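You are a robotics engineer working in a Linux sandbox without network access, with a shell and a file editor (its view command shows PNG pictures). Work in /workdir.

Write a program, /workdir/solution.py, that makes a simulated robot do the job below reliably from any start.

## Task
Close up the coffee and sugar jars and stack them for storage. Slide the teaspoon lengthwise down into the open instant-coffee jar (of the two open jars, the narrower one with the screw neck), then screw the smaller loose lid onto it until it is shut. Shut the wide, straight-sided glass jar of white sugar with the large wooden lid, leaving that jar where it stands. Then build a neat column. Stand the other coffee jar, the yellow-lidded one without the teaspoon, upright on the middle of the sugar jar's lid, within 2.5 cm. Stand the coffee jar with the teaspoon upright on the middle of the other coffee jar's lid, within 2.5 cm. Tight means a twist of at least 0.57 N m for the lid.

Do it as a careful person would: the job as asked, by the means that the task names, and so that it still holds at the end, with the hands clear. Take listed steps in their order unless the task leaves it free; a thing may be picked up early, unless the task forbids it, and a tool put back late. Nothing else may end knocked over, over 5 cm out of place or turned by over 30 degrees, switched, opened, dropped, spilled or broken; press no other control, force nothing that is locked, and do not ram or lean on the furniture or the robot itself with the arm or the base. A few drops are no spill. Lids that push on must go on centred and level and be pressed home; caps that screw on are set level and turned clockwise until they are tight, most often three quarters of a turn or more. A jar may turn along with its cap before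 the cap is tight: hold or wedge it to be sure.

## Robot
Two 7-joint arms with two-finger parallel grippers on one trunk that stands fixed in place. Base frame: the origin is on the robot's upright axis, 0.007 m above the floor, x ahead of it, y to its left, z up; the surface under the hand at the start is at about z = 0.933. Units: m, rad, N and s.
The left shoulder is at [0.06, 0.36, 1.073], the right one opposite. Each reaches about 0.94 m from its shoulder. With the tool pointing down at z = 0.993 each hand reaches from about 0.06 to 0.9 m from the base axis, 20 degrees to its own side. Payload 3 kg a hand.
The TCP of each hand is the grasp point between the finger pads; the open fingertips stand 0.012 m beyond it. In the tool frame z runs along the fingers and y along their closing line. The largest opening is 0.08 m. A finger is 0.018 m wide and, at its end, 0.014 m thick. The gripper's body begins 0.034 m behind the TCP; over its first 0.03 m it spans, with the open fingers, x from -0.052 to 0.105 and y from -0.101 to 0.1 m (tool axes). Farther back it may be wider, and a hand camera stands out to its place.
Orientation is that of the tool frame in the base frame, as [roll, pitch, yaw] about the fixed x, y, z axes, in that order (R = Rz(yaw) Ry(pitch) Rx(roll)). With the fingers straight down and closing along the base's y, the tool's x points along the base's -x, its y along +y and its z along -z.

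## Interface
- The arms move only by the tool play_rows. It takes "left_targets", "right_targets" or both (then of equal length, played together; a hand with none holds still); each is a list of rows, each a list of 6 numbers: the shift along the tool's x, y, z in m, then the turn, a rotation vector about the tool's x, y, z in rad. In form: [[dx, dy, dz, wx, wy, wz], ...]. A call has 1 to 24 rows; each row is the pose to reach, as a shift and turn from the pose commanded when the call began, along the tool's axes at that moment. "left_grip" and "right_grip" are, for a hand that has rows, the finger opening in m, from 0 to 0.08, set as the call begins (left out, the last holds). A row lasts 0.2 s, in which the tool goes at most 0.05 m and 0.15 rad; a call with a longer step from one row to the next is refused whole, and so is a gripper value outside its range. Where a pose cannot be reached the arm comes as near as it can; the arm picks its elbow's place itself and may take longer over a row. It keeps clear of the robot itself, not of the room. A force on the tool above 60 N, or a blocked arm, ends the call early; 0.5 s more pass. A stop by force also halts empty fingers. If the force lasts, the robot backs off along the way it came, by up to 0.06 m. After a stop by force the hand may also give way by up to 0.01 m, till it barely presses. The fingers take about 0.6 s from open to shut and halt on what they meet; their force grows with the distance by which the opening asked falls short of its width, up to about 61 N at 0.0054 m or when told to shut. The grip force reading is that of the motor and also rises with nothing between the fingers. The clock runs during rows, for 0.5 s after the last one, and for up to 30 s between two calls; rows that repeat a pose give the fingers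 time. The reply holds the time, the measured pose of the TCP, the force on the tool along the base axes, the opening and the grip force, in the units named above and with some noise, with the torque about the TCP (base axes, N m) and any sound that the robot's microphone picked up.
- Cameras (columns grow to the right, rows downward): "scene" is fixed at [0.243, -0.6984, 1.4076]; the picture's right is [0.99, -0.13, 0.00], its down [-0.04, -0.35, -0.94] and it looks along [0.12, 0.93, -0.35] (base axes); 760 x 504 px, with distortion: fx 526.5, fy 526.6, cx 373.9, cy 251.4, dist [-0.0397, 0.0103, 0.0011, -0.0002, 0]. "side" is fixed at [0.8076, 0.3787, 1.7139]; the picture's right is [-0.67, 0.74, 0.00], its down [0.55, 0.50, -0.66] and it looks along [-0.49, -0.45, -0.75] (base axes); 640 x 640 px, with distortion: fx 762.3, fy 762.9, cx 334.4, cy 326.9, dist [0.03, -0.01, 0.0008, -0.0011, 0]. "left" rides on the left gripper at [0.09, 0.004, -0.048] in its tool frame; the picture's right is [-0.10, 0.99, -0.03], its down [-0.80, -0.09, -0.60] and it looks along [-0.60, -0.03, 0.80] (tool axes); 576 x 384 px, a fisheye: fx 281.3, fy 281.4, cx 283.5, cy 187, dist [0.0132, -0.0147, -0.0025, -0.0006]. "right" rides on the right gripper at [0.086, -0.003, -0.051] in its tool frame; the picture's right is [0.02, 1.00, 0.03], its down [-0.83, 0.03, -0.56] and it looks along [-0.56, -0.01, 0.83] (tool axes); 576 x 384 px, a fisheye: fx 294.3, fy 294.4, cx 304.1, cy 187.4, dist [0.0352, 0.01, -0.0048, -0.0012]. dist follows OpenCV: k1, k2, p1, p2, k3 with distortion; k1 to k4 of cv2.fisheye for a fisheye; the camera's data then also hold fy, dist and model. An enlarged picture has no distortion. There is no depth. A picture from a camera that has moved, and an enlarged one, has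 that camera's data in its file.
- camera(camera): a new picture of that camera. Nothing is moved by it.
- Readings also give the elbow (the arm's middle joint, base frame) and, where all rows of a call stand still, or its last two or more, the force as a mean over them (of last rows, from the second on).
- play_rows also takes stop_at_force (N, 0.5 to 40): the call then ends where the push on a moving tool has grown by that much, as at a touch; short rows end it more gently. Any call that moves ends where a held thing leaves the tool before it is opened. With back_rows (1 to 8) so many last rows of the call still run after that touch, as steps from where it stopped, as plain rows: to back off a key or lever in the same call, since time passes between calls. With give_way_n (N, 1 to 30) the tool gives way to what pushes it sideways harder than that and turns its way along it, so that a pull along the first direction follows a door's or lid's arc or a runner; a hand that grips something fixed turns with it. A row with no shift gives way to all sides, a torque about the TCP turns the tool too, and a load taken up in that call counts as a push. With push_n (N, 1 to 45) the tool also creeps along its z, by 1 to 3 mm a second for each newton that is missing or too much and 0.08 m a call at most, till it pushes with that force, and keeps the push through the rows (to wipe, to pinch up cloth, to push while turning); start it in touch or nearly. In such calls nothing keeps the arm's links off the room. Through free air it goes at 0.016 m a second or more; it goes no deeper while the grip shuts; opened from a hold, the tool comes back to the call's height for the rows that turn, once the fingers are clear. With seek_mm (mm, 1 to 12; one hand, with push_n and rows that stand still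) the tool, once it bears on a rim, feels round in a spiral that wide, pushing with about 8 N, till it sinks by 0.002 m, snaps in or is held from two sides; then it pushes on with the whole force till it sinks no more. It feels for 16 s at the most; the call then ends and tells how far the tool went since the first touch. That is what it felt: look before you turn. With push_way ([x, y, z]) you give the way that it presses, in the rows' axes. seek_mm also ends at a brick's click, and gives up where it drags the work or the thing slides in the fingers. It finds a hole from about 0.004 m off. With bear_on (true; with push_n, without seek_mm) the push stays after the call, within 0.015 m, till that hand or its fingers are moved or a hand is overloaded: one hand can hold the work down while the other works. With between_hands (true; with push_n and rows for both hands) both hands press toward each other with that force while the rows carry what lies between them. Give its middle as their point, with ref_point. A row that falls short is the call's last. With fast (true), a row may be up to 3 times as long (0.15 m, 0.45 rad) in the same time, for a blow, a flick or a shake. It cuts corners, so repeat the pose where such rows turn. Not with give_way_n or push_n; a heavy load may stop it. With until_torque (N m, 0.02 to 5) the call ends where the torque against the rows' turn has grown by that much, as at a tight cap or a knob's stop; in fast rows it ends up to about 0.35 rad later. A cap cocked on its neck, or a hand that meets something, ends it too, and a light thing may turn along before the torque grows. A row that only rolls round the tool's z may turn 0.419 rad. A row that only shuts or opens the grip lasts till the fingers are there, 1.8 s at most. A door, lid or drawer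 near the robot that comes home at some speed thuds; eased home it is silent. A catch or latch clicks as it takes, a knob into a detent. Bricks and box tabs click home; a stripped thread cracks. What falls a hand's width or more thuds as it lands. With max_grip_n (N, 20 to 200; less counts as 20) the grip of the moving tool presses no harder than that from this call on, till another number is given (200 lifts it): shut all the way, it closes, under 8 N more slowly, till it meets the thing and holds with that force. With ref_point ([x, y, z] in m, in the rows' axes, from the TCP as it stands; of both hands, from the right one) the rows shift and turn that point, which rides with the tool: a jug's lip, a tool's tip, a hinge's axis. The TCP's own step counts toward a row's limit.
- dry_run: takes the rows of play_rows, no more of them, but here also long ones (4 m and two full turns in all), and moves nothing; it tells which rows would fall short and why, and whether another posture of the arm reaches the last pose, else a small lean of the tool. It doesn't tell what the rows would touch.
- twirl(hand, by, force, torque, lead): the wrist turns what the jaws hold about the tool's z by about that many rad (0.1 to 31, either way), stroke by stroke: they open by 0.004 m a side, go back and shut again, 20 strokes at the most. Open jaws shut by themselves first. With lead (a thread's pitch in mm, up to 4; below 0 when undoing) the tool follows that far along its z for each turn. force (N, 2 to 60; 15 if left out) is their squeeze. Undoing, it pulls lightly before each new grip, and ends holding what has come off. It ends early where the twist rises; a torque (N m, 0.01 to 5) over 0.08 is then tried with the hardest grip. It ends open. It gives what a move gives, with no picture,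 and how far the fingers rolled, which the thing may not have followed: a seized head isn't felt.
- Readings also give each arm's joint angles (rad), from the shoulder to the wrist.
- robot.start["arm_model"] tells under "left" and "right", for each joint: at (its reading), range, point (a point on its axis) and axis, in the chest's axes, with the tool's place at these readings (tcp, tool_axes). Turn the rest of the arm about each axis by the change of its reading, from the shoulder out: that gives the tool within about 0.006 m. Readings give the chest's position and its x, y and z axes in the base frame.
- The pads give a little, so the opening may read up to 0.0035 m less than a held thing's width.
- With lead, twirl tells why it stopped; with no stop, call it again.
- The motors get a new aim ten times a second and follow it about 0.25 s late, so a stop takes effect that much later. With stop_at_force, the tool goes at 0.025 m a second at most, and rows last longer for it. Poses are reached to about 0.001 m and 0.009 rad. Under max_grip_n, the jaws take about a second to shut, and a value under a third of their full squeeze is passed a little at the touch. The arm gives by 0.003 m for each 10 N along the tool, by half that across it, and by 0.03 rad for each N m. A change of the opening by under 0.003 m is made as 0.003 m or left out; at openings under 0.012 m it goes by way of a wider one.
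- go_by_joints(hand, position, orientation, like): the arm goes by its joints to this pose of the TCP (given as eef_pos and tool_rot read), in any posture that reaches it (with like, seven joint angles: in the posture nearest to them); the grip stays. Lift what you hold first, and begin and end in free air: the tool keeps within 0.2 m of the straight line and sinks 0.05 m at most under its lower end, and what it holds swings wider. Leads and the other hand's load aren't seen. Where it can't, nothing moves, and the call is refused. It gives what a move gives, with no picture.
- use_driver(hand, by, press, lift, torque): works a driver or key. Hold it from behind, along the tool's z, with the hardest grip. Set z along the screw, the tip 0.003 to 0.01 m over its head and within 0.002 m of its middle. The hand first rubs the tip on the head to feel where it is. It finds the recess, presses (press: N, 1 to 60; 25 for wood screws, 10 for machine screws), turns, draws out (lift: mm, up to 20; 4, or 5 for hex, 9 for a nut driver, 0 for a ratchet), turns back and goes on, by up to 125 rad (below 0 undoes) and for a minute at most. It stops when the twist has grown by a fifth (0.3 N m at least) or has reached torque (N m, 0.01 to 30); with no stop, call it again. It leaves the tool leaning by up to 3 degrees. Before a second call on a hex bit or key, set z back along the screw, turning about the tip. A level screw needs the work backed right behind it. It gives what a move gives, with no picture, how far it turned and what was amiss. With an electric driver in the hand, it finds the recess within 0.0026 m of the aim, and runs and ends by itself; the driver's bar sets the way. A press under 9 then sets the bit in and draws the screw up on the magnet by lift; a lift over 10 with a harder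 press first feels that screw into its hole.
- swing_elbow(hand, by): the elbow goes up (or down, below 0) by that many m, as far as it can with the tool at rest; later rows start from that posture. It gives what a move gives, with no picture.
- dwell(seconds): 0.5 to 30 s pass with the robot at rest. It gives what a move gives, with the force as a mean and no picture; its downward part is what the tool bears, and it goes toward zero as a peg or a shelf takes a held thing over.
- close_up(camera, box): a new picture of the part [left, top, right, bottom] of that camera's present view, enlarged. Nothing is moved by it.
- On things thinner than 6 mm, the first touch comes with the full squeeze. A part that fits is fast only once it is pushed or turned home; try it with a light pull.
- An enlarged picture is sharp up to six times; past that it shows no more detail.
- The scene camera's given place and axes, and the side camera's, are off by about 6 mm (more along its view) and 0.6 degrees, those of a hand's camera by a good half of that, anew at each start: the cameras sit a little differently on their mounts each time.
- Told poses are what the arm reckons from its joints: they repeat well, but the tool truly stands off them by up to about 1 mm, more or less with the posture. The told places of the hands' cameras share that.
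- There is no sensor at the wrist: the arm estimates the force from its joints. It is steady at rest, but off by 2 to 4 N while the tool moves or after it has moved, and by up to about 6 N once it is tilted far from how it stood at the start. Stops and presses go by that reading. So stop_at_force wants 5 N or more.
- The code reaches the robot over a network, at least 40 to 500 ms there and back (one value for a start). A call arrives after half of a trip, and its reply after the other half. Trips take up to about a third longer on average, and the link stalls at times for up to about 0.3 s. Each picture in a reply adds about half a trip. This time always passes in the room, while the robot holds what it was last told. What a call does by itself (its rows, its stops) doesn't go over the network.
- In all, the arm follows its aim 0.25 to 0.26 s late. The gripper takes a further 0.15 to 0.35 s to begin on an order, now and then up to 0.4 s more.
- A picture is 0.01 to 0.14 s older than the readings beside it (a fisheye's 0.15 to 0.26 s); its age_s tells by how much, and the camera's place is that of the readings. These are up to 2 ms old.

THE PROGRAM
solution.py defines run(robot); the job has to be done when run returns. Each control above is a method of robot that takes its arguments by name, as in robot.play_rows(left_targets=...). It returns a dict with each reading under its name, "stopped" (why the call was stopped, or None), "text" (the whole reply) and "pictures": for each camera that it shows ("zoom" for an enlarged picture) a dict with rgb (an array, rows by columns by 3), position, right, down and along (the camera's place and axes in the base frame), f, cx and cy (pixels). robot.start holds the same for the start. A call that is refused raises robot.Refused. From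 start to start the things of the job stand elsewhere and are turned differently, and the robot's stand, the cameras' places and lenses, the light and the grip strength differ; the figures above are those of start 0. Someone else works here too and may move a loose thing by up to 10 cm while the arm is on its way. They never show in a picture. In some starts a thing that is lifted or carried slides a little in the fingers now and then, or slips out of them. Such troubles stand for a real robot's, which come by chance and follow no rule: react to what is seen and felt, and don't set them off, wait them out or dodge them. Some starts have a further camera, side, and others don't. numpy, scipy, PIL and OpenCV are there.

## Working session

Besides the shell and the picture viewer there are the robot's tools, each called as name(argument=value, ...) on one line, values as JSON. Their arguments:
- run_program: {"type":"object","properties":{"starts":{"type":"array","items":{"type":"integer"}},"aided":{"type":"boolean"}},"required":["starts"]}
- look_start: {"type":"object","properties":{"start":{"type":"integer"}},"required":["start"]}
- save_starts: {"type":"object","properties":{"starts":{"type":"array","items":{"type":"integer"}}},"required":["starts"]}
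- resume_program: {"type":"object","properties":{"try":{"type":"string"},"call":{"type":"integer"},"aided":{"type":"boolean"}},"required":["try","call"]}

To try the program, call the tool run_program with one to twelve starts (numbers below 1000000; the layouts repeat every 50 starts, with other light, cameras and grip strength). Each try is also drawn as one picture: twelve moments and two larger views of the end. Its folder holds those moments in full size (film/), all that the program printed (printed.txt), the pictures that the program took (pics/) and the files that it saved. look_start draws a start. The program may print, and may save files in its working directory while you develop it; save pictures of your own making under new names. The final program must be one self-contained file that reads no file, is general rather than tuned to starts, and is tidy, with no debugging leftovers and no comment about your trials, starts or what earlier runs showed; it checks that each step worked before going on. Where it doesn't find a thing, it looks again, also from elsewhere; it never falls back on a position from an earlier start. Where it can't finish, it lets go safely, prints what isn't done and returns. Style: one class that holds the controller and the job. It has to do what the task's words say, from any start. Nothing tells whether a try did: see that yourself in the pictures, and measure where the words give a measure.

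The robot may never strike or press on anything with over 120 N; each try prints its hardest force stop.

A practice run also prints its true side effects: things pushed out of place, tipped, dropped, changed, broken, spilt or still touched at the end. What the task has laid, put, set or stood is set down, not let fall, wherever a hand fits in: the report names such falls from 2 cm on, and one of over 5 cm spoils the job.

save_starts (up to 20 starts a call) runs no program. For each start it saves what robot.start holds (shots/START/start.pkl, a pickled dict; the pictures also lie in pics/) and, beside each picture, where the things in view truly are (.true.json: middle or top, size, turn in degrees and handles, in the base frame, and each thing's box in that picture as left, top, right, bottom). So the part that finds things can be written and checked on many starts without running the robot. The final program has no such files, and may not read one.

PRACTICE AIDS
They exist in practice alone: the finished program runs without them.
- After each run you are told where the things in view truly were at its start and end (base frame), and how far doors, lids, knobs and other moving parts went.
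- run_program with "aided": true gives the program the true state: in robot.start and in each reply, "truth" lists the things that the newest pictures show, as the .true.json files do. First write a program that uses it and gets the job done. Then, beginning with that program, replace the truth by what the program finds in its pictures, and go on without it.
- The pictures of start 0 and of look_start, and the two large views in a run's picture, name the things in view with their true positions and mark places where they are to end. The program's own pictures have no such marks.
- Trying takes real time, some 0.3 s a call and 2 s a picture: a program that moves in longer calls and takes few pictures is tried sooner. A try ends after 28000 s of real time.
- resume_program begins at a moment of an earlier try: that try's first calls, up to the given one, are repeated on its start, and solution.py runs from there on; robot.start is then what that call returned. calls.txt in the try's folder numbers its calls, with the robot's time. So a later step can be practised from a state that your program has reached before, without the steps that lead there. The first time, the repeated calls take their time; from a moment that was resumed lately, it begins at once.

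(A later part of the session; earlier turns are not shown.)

View /workdir/view/a.jpg

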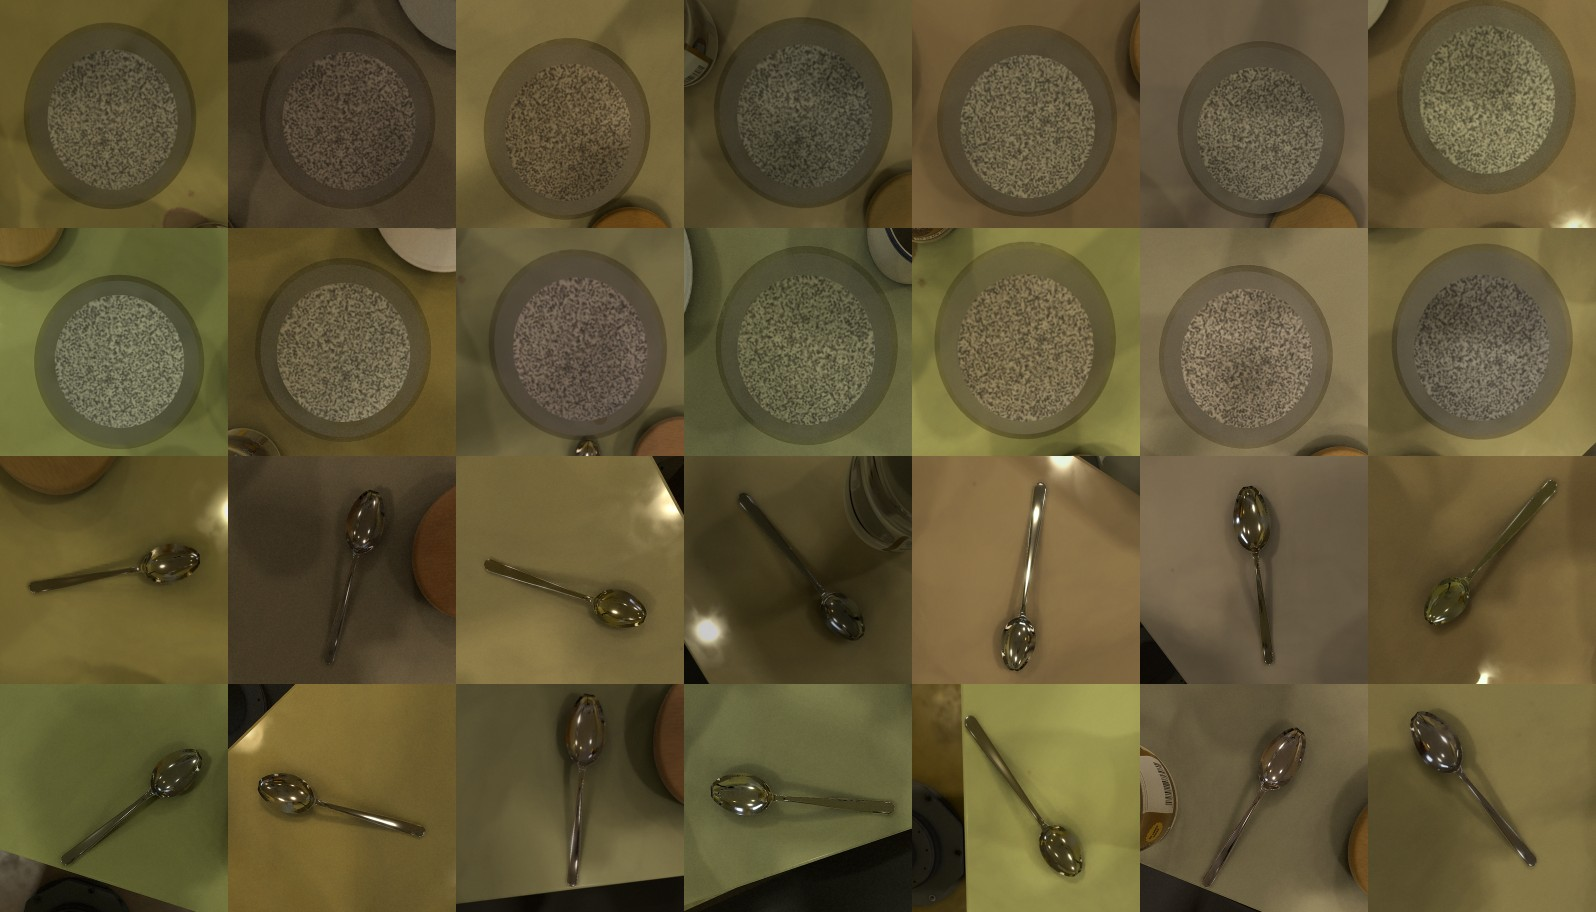

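```bash
cd /workdir && cat src/a_head.py src/b_arm.py
```

```text
"""Put the teaspoon into the open coffee jar, close both open jars and stack the three jars.

A tool pose is (x, y, z, heading, tilt). The closing line of the fingers is always level;
heading is the compass direction of the hand's camera side, and a positive tilt leans the
fingers that way (camera side up).
"""
import itertools

import cv2
import numpy as np
from scipy import ndimage
from scipy.optimize import least_squares
from scipy.spatial.transform import Rotation

HANDS = ("left", "right")
OTHER = {"left": "right", "right": "left"}
SIDE = {"left": 1.0, "right": -1.0}
OPEN = 0.08
TIP_AHEAD, TIP_HALF_WIDTH = 0.012, 0.009
TABLE_GUESS = 0.94
TRAVEL = 0.32  # height over the table at which an empty hand moves about
HOPELESS = 100.0  # cost of a move that cannot be made

# Nominal (radius, height) of the round things: the open coffee jar, its loose cap, the full
# coffee jar, the sugar jar and its wooden lid.
SIZES = {"jar": (0.04, 0.163), "cap": (0.0328, 0.026), "full": (0.04, 0.166),
         "sugar": (0.05, 0.164), "wood": (0.05, 0.025)}

# The hand and wrist as balls (x, y, z, radius) in the tool frame.
HAND_BALLS = np.array(
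    [(0, y, -0.056, 0.025) for y in np.linspace(-0.081, 0.081, 7)]
    + [(0, y, -0.083, 0.031) for y in np.linspace(-0.074, 0.074, 5)]
    + [(-0.040, 0, -0.063, 0.023), (0.092, 0, -0.065, 0.022), (0.050, 0, -0.085, 0.014),
       (0, 0.07, -0.118, 0.030), (0, -0.07, -0.118, 0.030), (0, 0, -0.13, 0.048),
       (0, 0, -0.17, 0.048), (0, 0, -0.21, 0.052), (0, 0, -0.25, 0.046)])
FINGERS, WRIST, LINKS = 4, 21, 25  # where fingers, hand and wrist end among an arm's balls


class Trouble(Exception):
    """A step did not work out."""


def wrap(angle):
    return (angle + np.pi) % (2 * np.pi) - np.pi


def compass(angle):
    return np.stack([np.cos(angle), np.sin(angle)], -1)


def axes_of(pose):
    """Tool axes (as matrix columns) of one pose or many."""
    pose = np.asarray(pose, float)
    c, s = np.cos(pose[..., 3]), np.sin(pose[..., 3])
    ct, st = np.cos(pose[..., 4]), np.sin(pose[..., 4])
    return np.stack([np.stack([ct * c, ct * s, st], -1), np.stack([s, -c, 0 * c], -1),
                     np.stack([st * c, st * s, -ct], -1)], -1)


def roll_pitch_yaw(axes):
    """Fixed-axis angles of a frame, sound also where its x axis is upright."""
    yaw = np.arctan2(axes[1, 0], axes[0, 0])
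    rest = Rotation.from_euler("z", -yaw).as_matrix() @ axes
    return [float(np.arctan2(-rest[1, 2], rest[1, 1])), float(np.arctan2(-rest[2, 0], rest[0, 0])), float(yaw)]


def pose_at(point, heading, tilt, in_tool=(0, 0, 0)):
    """The pose that brings the tool-frame point in_tool to the given point."""
    pose = np.array([*point, heading, tilt], float)
    pose[:3] -= axes_of(pose) @ np.asarray(in_tool, float)
    return pose


def at_height(pose, z):
    return np.array([pose[0], pose[1], z, pose[3], pose[4]])


def raised(pose, dz):
    return at_height(pose, pose[2] + dz)


def backed(pose, distance):
    """The pose drawn back along its own fingers."""
    return pose_at(pose[:3], pose[3], pose[4], (0, 0, distance))


# ---------------------------------------------------------------- arm model

def arm_from(model, chest):
    axes = np.array(model["axis"], float)
    axes /= np.linalg.norm(axes, axis=1, keepdims=True)
    return {"at": np.array(model["at"]), "range": np.array(model["range"]), "axes": axes,
            "skew": np.array([np.cross(np.eye(3), axis) for axis in axes]),
            "points": np.array(model["point"]) + chest, "tcp": np.array(model["tcp"]) + chest,
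            "tool": Rotation.from_matrix(np.array(model["tool_axes"]).T).as_matrix()}


def forward(arm, q):
    """TCP, tool axes, joint points and joint axes for each row of joint angles."""
    turn, shift = np.broadcast_to(np.eye(3), (len(q), 3, 3)), np.zeros((len(q), 3))
    points, axes = [], []
    for angle, point, axis, skew in zip((q - arm["at"]).T, arm["points"], arm["axes"], arm["skew"]):
        points.append(turn @ point + shift)
        axes.append(turn @ axis)
        angle = angle[:, None, None]
        turn = turn @ (np.eye(3) + np.sin(angle) * skew + (1 - np.cos(angle)) * (skew @ skew))
        shift = points[-1] - turn @ point
    return turn @ arm["tcp"] + shift, turn @ arm["tool"], np.stack(points, 1), np.stack(axes, 1)


def inverse(arm, q, poses, rounds, relax=0.0):
    """Least-change joint angles for the poses, and the error that is left."""
    want = axes_of(poses)
    low, high = arm["range"].T
    for left in range(rounds, -1, -1):
        tcp, tool, points, axes = forward(arm, q)
        error = np.hstack([poses[:, :3] - tcp, 0.5 * np.cross(tool, want, axis=1).sum(2)])
        if not left:
            return q, np.linalg.norm(error * [1, 1, 1, 0.2, 0.2, 0.2], axis=1)
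        jac_t = np.concatenate([np.cross(axes, tcp[:, None] - points), axes], 2)
        jac = jac_t.transpose(0, 2, 1)
        ease = -relax * ((2 * q - low - high) / (high - low))[..., None] ** 7
        step = (ease + jac_t @ np.linalg.solve(jac @ jac_t + 1e-4 * np.eye(6),
                                               error[..., None] - jac @ ease))[..., 0]
        step /= np.maximum(1, np.abs(step).max(1, keepdims=True) / 0.4)
        q = np.clip(q + step, low, high)


def first_posture(arm, poses, swivel):
    """Elbow-up joint angles for the poses, with the elbow swung sideways by about swivel."""
    hand = np.sign(arm["axes"][0, 2])
    wrist = poses[:, :3] - 0.2 * axes_of(poses)[:, :, 2] - arm["points"][0]
    bearing = np.arctan2(wrist[:, 1], wrist[:, 0])
    q = np.tile([0, -0.1, swivel, 1.7, 0, 1.6, 0], (len(poses), 1))
    q[:, 0] = hand * bearing - swivel
    middle = arm["range"][6].mean()
    q[:, 6] = middle + wrap(hand * (bearing + np.pi - poses[:, 3]) - middle)
    q, _ = inverse(arm, np.clip(q, *arm["range"].T), poses, 14, relax=0.5)
    return inverse(arm, q, poses, 2)


def arm_balls(arm, q, gap):
    """Centres and radii of balls that cover fingers (the first four), hand and arm."""
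    tcp, tool, points, axes = forward(arm, q)
    fingers = [(0, s * (gap / 2 + out), z, r) for s in (1, -1)
               for out, z, r in ((0.006, 0.002, 0.011), (0.014, -0.022, 0.014))]
    local = np.vstack([fingers, HAND_BALLS])
    shoulder, upper, elbow, wrist = points[:, 0], points[:, 2], points[:, 3], points[:, 4]
    fore = axes[:, 4] * np.sign(np.sum(axes[:, 4] * (wrist - elbow), 1, keepdims=True))
    links = [(shoulder + f * (upper - shoulder), 0.075) for f in (0.5, 0.8)]
    links += [(elbow, 0.10), (wrist, 0.06)]
    links += [(wrist - d * fore, 0.065) for d in (0.2, 0.27, 0.33)]
    links += [(wrist - d * fore + s * axes[:, 5], 0.055) for d in (0, 0.1) for s in (-0.06, 0.06)]
    centres = tcp[:, None] + local[:, :3] @ tool.transpose(0, 2, 1)
    return (np.concatenate([centres, np.stack([c for c, _ in links], 1)], 1),
            np.r_[local[:, 3], [r for _, r in links]])


def strain(arm, q):
    """How awkward postures are: near a joint's end, or stretched."""
    spare = np.minimum(q - arm["range"][:, 0], arm["range"][:, 1] - q).min(1)
    return (np.maximum(0, 1 - spare / 0.35) ** 2 * 6
            + np.maximum(0, (0.95 - q[:, 3]) / 0.35) ** 2 * 3)


def post_clearance(centres, radii, posts):
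    """Least distance of each set of balls from upright cylinders (x, y, radius, top)."""
    least = np.full(len(centres), 1.0)
    for x, y, radius, top in posts:
        out = np.maximum(np.hypot(centres[..., 0] - x, centres[..., 1] - y) - radius, 0)
        least = np.minimum(least, (np.hypot(out, np.maximum(centres[..., 2] - top, 0)) - radii).min(1))
    return least


def ball_clearance(centres, radii, others, other_radii):
    """Least distance between each set of balls and another set."""
    apart = np.linalg.norm(centres[:, :, None] - others[:, None], axis=-1)
    return (apart - radii[:, None] - other_radii).min((1, 2))


def crowding(clearance, comfortable=0.04):
    """The cost of passing something at that distance."""
    return 10 * np.maximum(0, 1 - clearance / comfortable) ** 2 + HOPELESS * (clearance < 0.004)
```

```bash
cd /workdir && cat src/d_motion.py
```

```text
class Job:
    """The controller and the job."""

    def __init__(self, robot):
        self.robot = robot
        self.now = dict(robot.start)
        chest = np.array(self.now["chest position"])
        self.arms = {hand: arm_from(self.now["arm_model"][hand], chest) for hand in HANDS}
        self.fixed_cameras = np.array([picture["position"] for name, picture
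                                       in self.now["pictures"].items() if name not in HANDS])
        self.aim = {hand: np.array([0, 0, 0, np.pi, 0]) for hand in HANDS}
        self.aim_axes = {}
        for hand in HANDS:
            self.take_measured_aim(hand)
        self.mount = {hand: np.zeros(6) for hand in HANDS}
        self.table = TABLE_GUESS
        self.things = {}
        self.parked = set()

    # ------------------------------------------------------------ readings and moves

    def call(self, control, **arguments):
        reply = getattr(self.robot, control)(**arguments)
        self.now.update(reply)
        return reply

    def reading(self, hand, name):
        return np.array(self.now[f"{hand}_{name}"], float)

    def tool_axes(self, hand):
        return Rotation.from_euler("xyz", self.reading(hand, "tool_rot")).as_matrix()

    def measured(self, hand):
        axes, heading = self.tool_axes(hand), self.aim[hand][3]
        heading += wrap(np.arctan2(axes[0, 1], -axes[1, 1]) - heading)
        return np.r_[self.reading(hand, "eef_pos"), heading, np.arctan2(axes[2, 0], -axes[2, 2])]

    def take_measured_aim(self, hand):
        self.aim[hand], self.aim_axes[hand] = self.measured(hand), self.tool_axes(hand)

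    def take_aim(self, hand, pose):
        self.aim[hand], self.aim_axes[hand] = np.array(pose, float), axes_of(pose)

    def move(self, goals, speed=0.15, gap=None, **options):
        """Move one hand or both on straight lines. Returns why the move was stopped, if it was."""
        lines = {hand: (self.aim[hand], np.asarray(goal) - self.aim[hand]) for hand, goal in goals.items()}
        length = max(max(np.linalg.norm(change[:3]), 0.28 * np.linalg.norm(change[3:]))
                     for _, change in lines.values())
        count = int(length / (0.2 * speed)) + 1
        steps = np.r_[0.3, 0.7, np.ones(count - 2), 0.7, 0.3] if count > 2 else np.ones(count)
        self.parked -= set(goals)
        for shares in np.array_split(np.cumsum(steps) / steps.sum(), -(-len(steps) // 21)):
            arguments = dict(options)
            for hand, (origin, change) in lines.items():
                poses, axes = origin + shares[:, None] * change, self.aim_axes[hand]
                arguments[f"{hand}_targets"] = np.hstack([
                    (poses[:, :3] - self.aim[hand][:3]) @ axes,
                    Rotation.from_matrix(axes.T @ axes_of(poses)).as_rotvec()]).tolist()
                if gap is not None:
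                    arguments[f"{hand}_grip"] = float(gap)
            reply = self.call("play_rows", **arguments)
            stopped = reply["stopped"] or ("out of reach" if "out of reach" in reply["text"] else None)
            for hand, (origin, change) in lines.items():
                if not stopped:
                    self.take_aim(hand, origin + shares[-1] * change)
                elif "row's line" in stopped:
                    way = change * [1, 1, 1, 0.01, 0.01]
                    share = (self.measured(hand) - origin) @ way / max(change @ way, 1e-12)
                    self.take_aim(hand, origin + share * change)
                else:
                    self.take_measured_aim(hand)
            if stopped:
                return stopped
        return None

    def go(self, goals, speed=0.15, gap=None):
        """A move that is expected to arrive."""
        stopped = self.move(goals, speed, gap)
        if stopped:
            raise Trouble(f"a move ended early ({stopped})")

    def grip(self, hand, gap, force=200):
        """Set the finger opening and return the one that results."""
        self.call("play_rows", max_grip_n=force,
                  **{f"{hand}_targets": [[0.0] * 6], f"{hand}_grip": float(min(gap, OPEN))})
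        return float(self.reading(hand, "finger_gap"))

    def fly(self, hand, pose, posture):
        """Go to a pose in the given posture, by hops short enough to stay on the checked way."""
        start = self.reading(hand, "joint angles")
        hops = int(np.abs((posture - start) * [1.5, 1.5, 1, 1, 1, 1, 0.5]).max() / 1.5) + 1
        way = start + np.linspace(0, 1, hops + 1)[1:, None] * (posture - start)
        points, axes = (np.array(part) for part in forward(self.arms[hand], way)[:2])
        points[-1], axes[-1] = pose[:3], axes_of(pose)
        self.parked.discard(hand)
        for q, point, tool in zip(way, points, axes):
            try:
                stopped = self.call("go_by_joints", hand=hand, position=point.tolist(), like=q.tolist(),
                                    orientation=roll_pitch_yaw(tool))["stopped"]
            except self.robot.Refused as refusal:
                stopped = str(refusal)
            if stopped:
                self.take_measured_aim(hand)
                raise Trouble(f"the {hand} arm did not get there ({stopped})")
        self.take_aim(hand, pose)

    # ------------------------------------------------------------ planning

    def posts(self, skip=()):
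        """The known things as upright cylinders (x, y, radius, top)."""
        return [(*self.things[name][:2], radius, self.things[name][2] + height)
                for name, (radius, height) in SIZES.items() if name in self.things and name not in skip]

    def posture_cost(self, hand, q, gap, skip, comfortable=0.04):
        """The cost of postures; the hand itself may come near the things in skip."""
        arm = self.arms[hand]
        centres, radii = arm_balls(arm, q, gap)
        own_base = [(*arm["points"][0][:2], 0.09, arm["points"][0][2] + 0.09)]
        clearance = np.min([
            post_clearance(centres[:, :WRIST], radii[:WRIST], self.posts(skip) + own_base),
            post_clearance(centres[:, WRIST:], radii[WRIST:], self.posts()),
            post_clearance(centres[:, WRIST:LINKS], radii[WRIST:LINKS], own_base),
            (centres[:, WRIST:, 2] - radii[WRIST:]).min(1) - self.table,
            ball_clearance(centres, radii, self.fixed_cameras[None], 0.07)], axis=0)
        return strain(arm, q) + crowding(clearance, comfortable)

    def rate(self, hand, paths, gap, skip, from_here):
        """The cost of each path of key poses, and the postures at those poses."""
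        arm, count = self.arms[hand], len(paths)
        now = self.reading(hand, "joint angles")
        if from_here:
            q, cost = np.tile(now, (count, 1)), np.zeros(count)
        else:
            q = np.vstack([first_posture(arm, paths[:, 0], swivel)[0] for swivel in (0, -0.7, 0.7)])
            paths = np.tile(paths, (3, 1, 1))
            cost = 0.1 * np.linalg.norm((q - now) * [1, 1, 1, 1, 1, 1, 0.4], axis=1)
            cost += np.max([self.posture_cost(hand, now + share * (q - now), OPEN, (), 0.07)
                            for share in np.linspace(0.2, 1, 9)], axis=0) * 0.5
        worst, postures = np.zeros(len(q)), [q]
        for start, end in zip(paths.transpose(1, 0, 2), paths.transpose(1, 0, 2)[1:]):
            steps = int(np.abs((end - start) / [0.03, 0.03, 0.04, 0.25, 0.2]).max()) + 1
            live = cost + worst < HOPELESS
            q = q.copy()
            for share in np.linspace(0, 1, steps + 1)[1:]:
                q[live], miss = inverse(arm, q[live], (start + share * (end - start))[live], 2)
                worst[live] = np.maximum(worst[live], self.posture_cost(hand, q[live], gap, skip)
                                         + HOPELESS * (miss > 0.002))
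            postures.append(q)
        cost = (cost + worst).reshape(-1, count)
        best = cost.argmin(0) * count + np.arange(count)
        return cost.min(0), np.stack(postures, 1)[best]

    def plan(self, options, purpose, gap=OPEN, skip=(), from_here=()):
        """The best of the options, each a pair of {hand: key poses} and a price of its own.

        Returns its number, its paths and the postures to begin them in. The hands in from_here
        stand at their first pose already.
        """
        costs = np.array([price for _, price in options], float)
        postures = [{} for _ in options]
        for hand in HANDS:
            users = [i for i, (paths, _) in enumerate(options) if hand in paths]
            if users:
                paths = np.array([options[i][0][hand] for i in users], float)
                cost, q = self.rate(hand, paths, gap, skip, hand in from_here)
                costs[users] += cost
                for i, posture in zip(users, q):
                    postures[i][hand] = posture
        for i in np.flatnonzero(costs < HOPELESS):
            if len(postures[i]) == 2:
                (left, radii), (right, _) = (arm_balls(self.arms[hand], postures[i][hand], gap) for hand in HANDS)
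                costs[i] += crowding(ball_clearance(left[:, FINGERS:], radii[FINGERS:],
                                                    right[:, FINGERS:], radii[FINGERS:]).min(), 0.03)
        best = int(costs.argmin())
        if costs[best] >= HOPELESS / 2:
            raise Trouble(f"no clear way to {purpose}")
        return (best, {hand: np.array(path, float) for hand, path in options[best][0].items()},
                {hand: q[0] for hand, q in postures[best].items()})

    def begin(self, options, purpose, gap=OPEN, skip=()):
        """Plan a one-handed move, clear the other arm away and go to the first pose."""
        _, paths, postures = self.plan(options, purpose, gap, skip)
        (hand, path), = paths.items()
        self.park(OTHER[hand])
        self.fly(hand, path[0], postures[hand])
        return hand, path

    def park(self, hand):
        """Take an arm out to its own side, well away from where the column grows."""
        if hand in self.parked:
            return
        options = []
        for rank, (x, y) in enumerate(((0.36, 0.50), (0.30, 0.62), (0.42, 0.66), (0.22, 0.72))):
            pose = np.array([x, SIDE[hand] * y, self.table + 0.45, np.pi + SIDE[hand] * 0.5, 0])
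            near = sum(max(0, 0.3 - np.linalg.norm(pose[:2] - place[:2])) for place in self.things.values())
            options.append(({hand: [pose, pose]}, 0.3 * rank + 30 * near))
        _, paths, postures = self.plan(options, "park an arm")
        self.fly(hand, paths[hand][0], postures[hand])
        self.parked.add(hand)
```

```bash
cd /workdir && cat dev/p6.py dev/base.py dev/layouts.py dev/data.py dev/montage.py
```

```text
import pickle
def project(pic, P):
    d=np.asarray(P,float)-np.asarray(pic['position'])
    x,y,z=d@np.asarray(pic['right']),d@np.asarray(pic['down']),d@np.asarray(pic['along'])
    r=np.hypot(x,y)+1e-12; t=np.arctan2(r,z)
    return np.stack([pic['f']*x*t/r+pic['cx'],pic['f']*y*t/r+pic['cy']],-1)
def parse(th):
    L={'clutter':[]}
    tops=[t['top'][:2] for t in th if t['name']=='coffee jar' and 'top' in t]
    for t in th:
        if 'centre' not in t or 'size' not in t: continue
        c=np.array(t['centre'])
        if t['name']=='teaspoon': L['spoon']=np.r_[c[:2],np.radians(t['yaw'])]
        elif t['name']=='coffee jar':
            L['jar' if any(np.hypot(*(c[:2]-p))<0.01 for p in tops) else 'full']=c[:2]
        elif t['name'].startswith('glass'): L['sugar']=c[:2]; L['T']=t['foot_top_z'][0]
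        elif t['name']=='lid':
            if t['size'][0]>0.08: L['wood']=c[:2]
            elif c[2]<1.0: L['cap']=c[:2]
        else: L['clutter'].append(t)
    return L
def run(robot):
    j=Job(robot); rad=np.radians
    data=[]; L=parse(robot.start['truth']); CAM=(0.09,0,-0.05)
    def shot(h,tag,P=None,r=0):
        j.call('dwell',seconds=0.5)
        if P is None:
            rep=j.call('camera',camera=h); p=rep['pictures'][h]
        else:
            p0=robot.start['pictures'][h]; R0=Rotation.from_euler('xyz',robot.start[h+'_tool_rot']).as_matrix()
            Pl=R0@j.tool_axes(h).T@(P-j.reading(h,'eef_pos'))+robot.start[h+'_eef_pos']
            c=project(p0,Pl); rr=r*p0['f']/np.linalg.norm(Pl-p0['position'])
            rep=j.call('close_up',camera=h,box=[int(max(0,c[0]-rr)),int(max(0,c[1]-rr)),int(min(576,c[0]+rr)),int(min(384,c[1]+rr))]); p=rep['pictures']['zoom']
        L.update({k:v for k,v in parse(rep['truth']).items() if k not in('jar','full')})
        data.append(dict(hand=h,tag=tag,pic=p,truth=rep['truth'],L=dict(L),tcp=j.reading(h,'eef_pos'),R=j.tool_axes(h),q=j.reading(h,'joint angles')))
    for h in HANDS:
        s=SIDE[h]
        for x,y,z,hd,t in ((0.33,0.28,0.52,0,20),(0.55,0.12,0.50,-100,20)):
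            p=pose_at([x,s*y,j.table+z],np.pi+s*rad(hd),rad(t),CAM)
            j.begin([({h:[p,p]},0)],'look'); shot(h,'survey')
    T=j.table=L['T']
    for k in SIZES:
        if k in L: j.things[k]=np.r_[L[k],T]
    def look(h,P,dist,slant,hds,tilts):
        opts=[]
        for hh in ([h] if h else HANDS):
            for hd,c in hds:
                for t in tilts:
                    eye=np.r_[P[:2]+dist*np.sin(slant)*compass(hd),P[2]+dist*np.cos(slant)]
                    p=pose_at(eye,hd,t,CAM)
                    opts.append(({hh:[at_height(p,max(p[2],T+0.28)),p]},c+(0.5 if hh in j.parked else 0)))
        hh,path=j.begin(opts,'look')
        if path[0][2]>path[1][2]: j.go({hh:path[1]})
        return hh,path
    for h in ('right','left'):
        s=SIDE[h]
        P=np.r_[L['wood'] if h=='right' else L.get('cap',L['full']+[0,0.15]),T+0.02]
        for hd,dist,slant,t in ((60,0.36,0,15),(-60,0.38,20,20),(-170,0.36,10,10)):
            try:
                look(h,P,dist,rad(slant),[(np.pi+s*rad(hd+d),abs(d)/15) for d in range(-60,61,15)],[rad(t)]); shot(h,'calib')
            except Trouble as e: print(e)
    allh=[(np.pi+rad(d),0) for d in range(-180,180,30)]
    for k,z,views in (('cap',0.02,((0.2,25,0),)),('jar',0.16,((0.2,0,15),(0.19,28,0))),('spoon',0.005,((0.25,0,15),)),('full',0.16,((0.2,55,-25),)),('sugar',0.16,((0.22,0,15),(0.2,25,10))),('wood',0.02,((0.22,20,10),))):
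        if k not in L: print('no',k); continue
        for dist,slant,t in views:
            P=np.r_[L[k][:2],T+z]
            try:
                h,path=look(None,P,dist,rad(slant),allh,[rad(t)]); shot(h,k,P,0.1 if k=='spoon' else 0.075)
                if path[0][2]>path[1][2]: j.go({h:path[0]})
            except Trouble as e: print(k,e)
    pickle.dump(data,open('data.pkl','wb'))
    print(len(data),'pictures')
import numpy as np, cv2, pickle, json
from scipy.spatial.transform import Rotation as Rot

def project(pic, P):
    P=np.asarray(P,float)
    d=P-np.asarray(pic['position'])
    x,y,z=d@np.asarray(pic['right']),d@np.asarray(pic['down']),d@np.asarray(pic['along'])
    k=pic.get('dist'); fy=pic.get('fy',pic['f'])
    if pic.get('model')=='fisheye':
        r=np.hypot(x,y)+1e-12; t=np.arctan2(r,z); t2=t*t
        s=t*(1+t2*(k[0]+t2*(k[1]+t2*(k[2]+t2*k[3]))))/r
        u,v=x*s,y*s
    else:
        u,v=x/z,y/z
        if k is not None and len(k)==5:
            r2=u*u+v*v; s=1+r2*(k[0]+r2*(k[1]+r2*k[4]))
            u,v=u*s+2*k[2]*u*v+k[3]*(r2+2*u*u), v*s+k[2]*(r2+2*v*v)+2*k[3]*u*v
    return np.stack([pic['f']*u+pic['cx'],fy*v+pic['cy']],-1)

def frame(z,y):
    z=np.asarray(z,float); z=z/np.linalg.norm(z); y=np.asarray(y,float); y=y-z*(y@z); y/=np.linalg.norm(y)
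    return np.stack([np.cross(y,z),y,z],1)

class B:
    def __init__(s,robot):
        s.r=robot; s.st=dict(robot.start); s.n=0
    def upd(s,rep):
        s.st.update(rep); return rep
    def pose(s,h):
        return np.array(s.st[h+'_eef_pos']),Rot.from_euler('xyz',s.st[h+'_tool_rot']).as_matrix()
    def rows(s,h,p,R,n):
        p0,R0=s.pose(h)
        d=R0.T@(np.asarray(p)-p0); w=Rot.from_matrix(R0.T@R).as_rotvec()
        return [list(map(float,np.r_[d,w]*(i+1)/n)) for i in range(n)]
    def move(s,h,p,R=None,step=0.04,grip=None,**kw):
        while True:
            p0,R0=s.pose(h)
            if R is None: R=R0
            n=int(max(np.linalg.norm(np.asarray(p)-p0)/step,Rot.from_matrix(R0.T@R).magnitude()/0.14))+1
            a={h+'_targets':s.rows(h,p,R,n)[:24]}
            if grip is not None: a[h+'_grip']=grip
            rep=s.upd(s.r.play_rows(**a,**kw))
            if n<=24 or rep['stopped']: return rep
    def snap(s,cam,name=None):
        rep=s.r.camera(camera=cam); p=rep['pictures'][cam]
        if name: s.save(name,p,rep)
        return p
    def save(s,name,p,rep):
        pickle.dump({'pic':p,'truth':rep.get('truth'),'st':{k:v for k,v in s.st.items() if k not in('pictures','text')}},open(name+'.pkl','wb'))
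    def zoom(s,cam,pic,P,rad,name):
        c=project(pic,P); r=rad*pic['f']/np.linalg.norm(np.asarray(P)-pic['position'])
        H,W=pic['rgb'].shape[:2]
        box=[int(max(0,c[0]-r)),int(max(0,c[1]-r)),int(min(W,c[0]+r)),int(min(H,c[1]+r))]
        rep=s.r.close_up(camera=cam,box=box); p=rep['pictures']['zoom']

        s.save(name,p,rep); return p
import json,pickle,glob,numpy as np
def layout(s):
    th={}
    for f in glob.glob(f'/workdir/shots/{s}/pics/*.true.json'):
        for t in json.load(open(f))['things']:
            th[(t['name'],tuple(t.get('centre',t.get('top'))))]=t
    return parse(list(th.values()))
def parse(th):
    L={'clutter':[]}
    tops=[t['top'][:2] for t in th if t['name']=='coffee jar' and 'top' in t]
    for t in th:
        if 'centre' not in t or 'size' not in t: continue
        c=np.array(t['centre'])
        if t['name']=='teaspoon': L['spoon']=np.r_[c[:2],np.radians(t['yaw'])]
        elif t['name']=='coffee jar':
            L['jar' if any(np.hypot(*(c[:2]-p))<0.01 for p in tops) else 'full']=c[:2]
        elif t['name'].startswith('glass'): L['sugar']=c[:2]; L['T']=t['foot_top_z'][0]
        elif t['name']=='lid':
            if t['size'][0]>0.08: L['wood']=c[:2]
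            elif c[2]<1.0: L['cap']=c[:2]
        else: L['clutter'].append(t)
    return L
import glob,pickle,re,numpy as np,sys
sys.path.insert(0,'/workdir/dev')
from layouts import parse
def runs():
    for f in sorted(glob.glob('/workdir/runs/00[89]_start*/data.pkl'),key=lambda f:int(re.findall(r'start(\d+)',f)[0])):
        D=pickle.load(open(f,'rb'))
        yield int(re.findall(r'start(\d+)',f)[0]),D,D[-1]['L']
import sys, pickle, numpy as np, cv2
def montage(imgs, cols, scale=1.0):
    h=max(i.shape[0] for i in imgs); w=max(i.shape[1] for i in imgs)
    rows=(len(imgs)+cols-1)//cols
    M=np.zeros((rows*h,cols*w,3),np.uint8)
    for k,i in enumerate(imgs):
        r,c=divmod(k,cols); M[r*h:r*h+i.shape[0],c*w:c*w+i.shape[1]]=i
    if scale!=1: M=cv2.resize(M,None,fx=scale,fy=scale,interpolation=cv2.INTER_AREA)
    return M
if __name__=='__main__':
    cam=sys.argv[1]; a,b=int(sys.argv[2]),int(sys.argv[3])
    imgs=[]
    for s in range(a,b):
        d=pickle.load(open(f'shots/{s}/start.pkl','rb'))
        if cam not in d['pictures']: continue
        i=d['pictures'][cam]['rgb'][:,:,::-1].copy()
        cv2.putText(i,str(s),(10,30),0,1,(0,0,255),2)
        imgs.append(i)
    cv2.imwrite(f'view/m_{cam}_{a}.jpg',montage(imgs,int(sys.argv[4]),float(sys.argv[5])),[1,92])
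```

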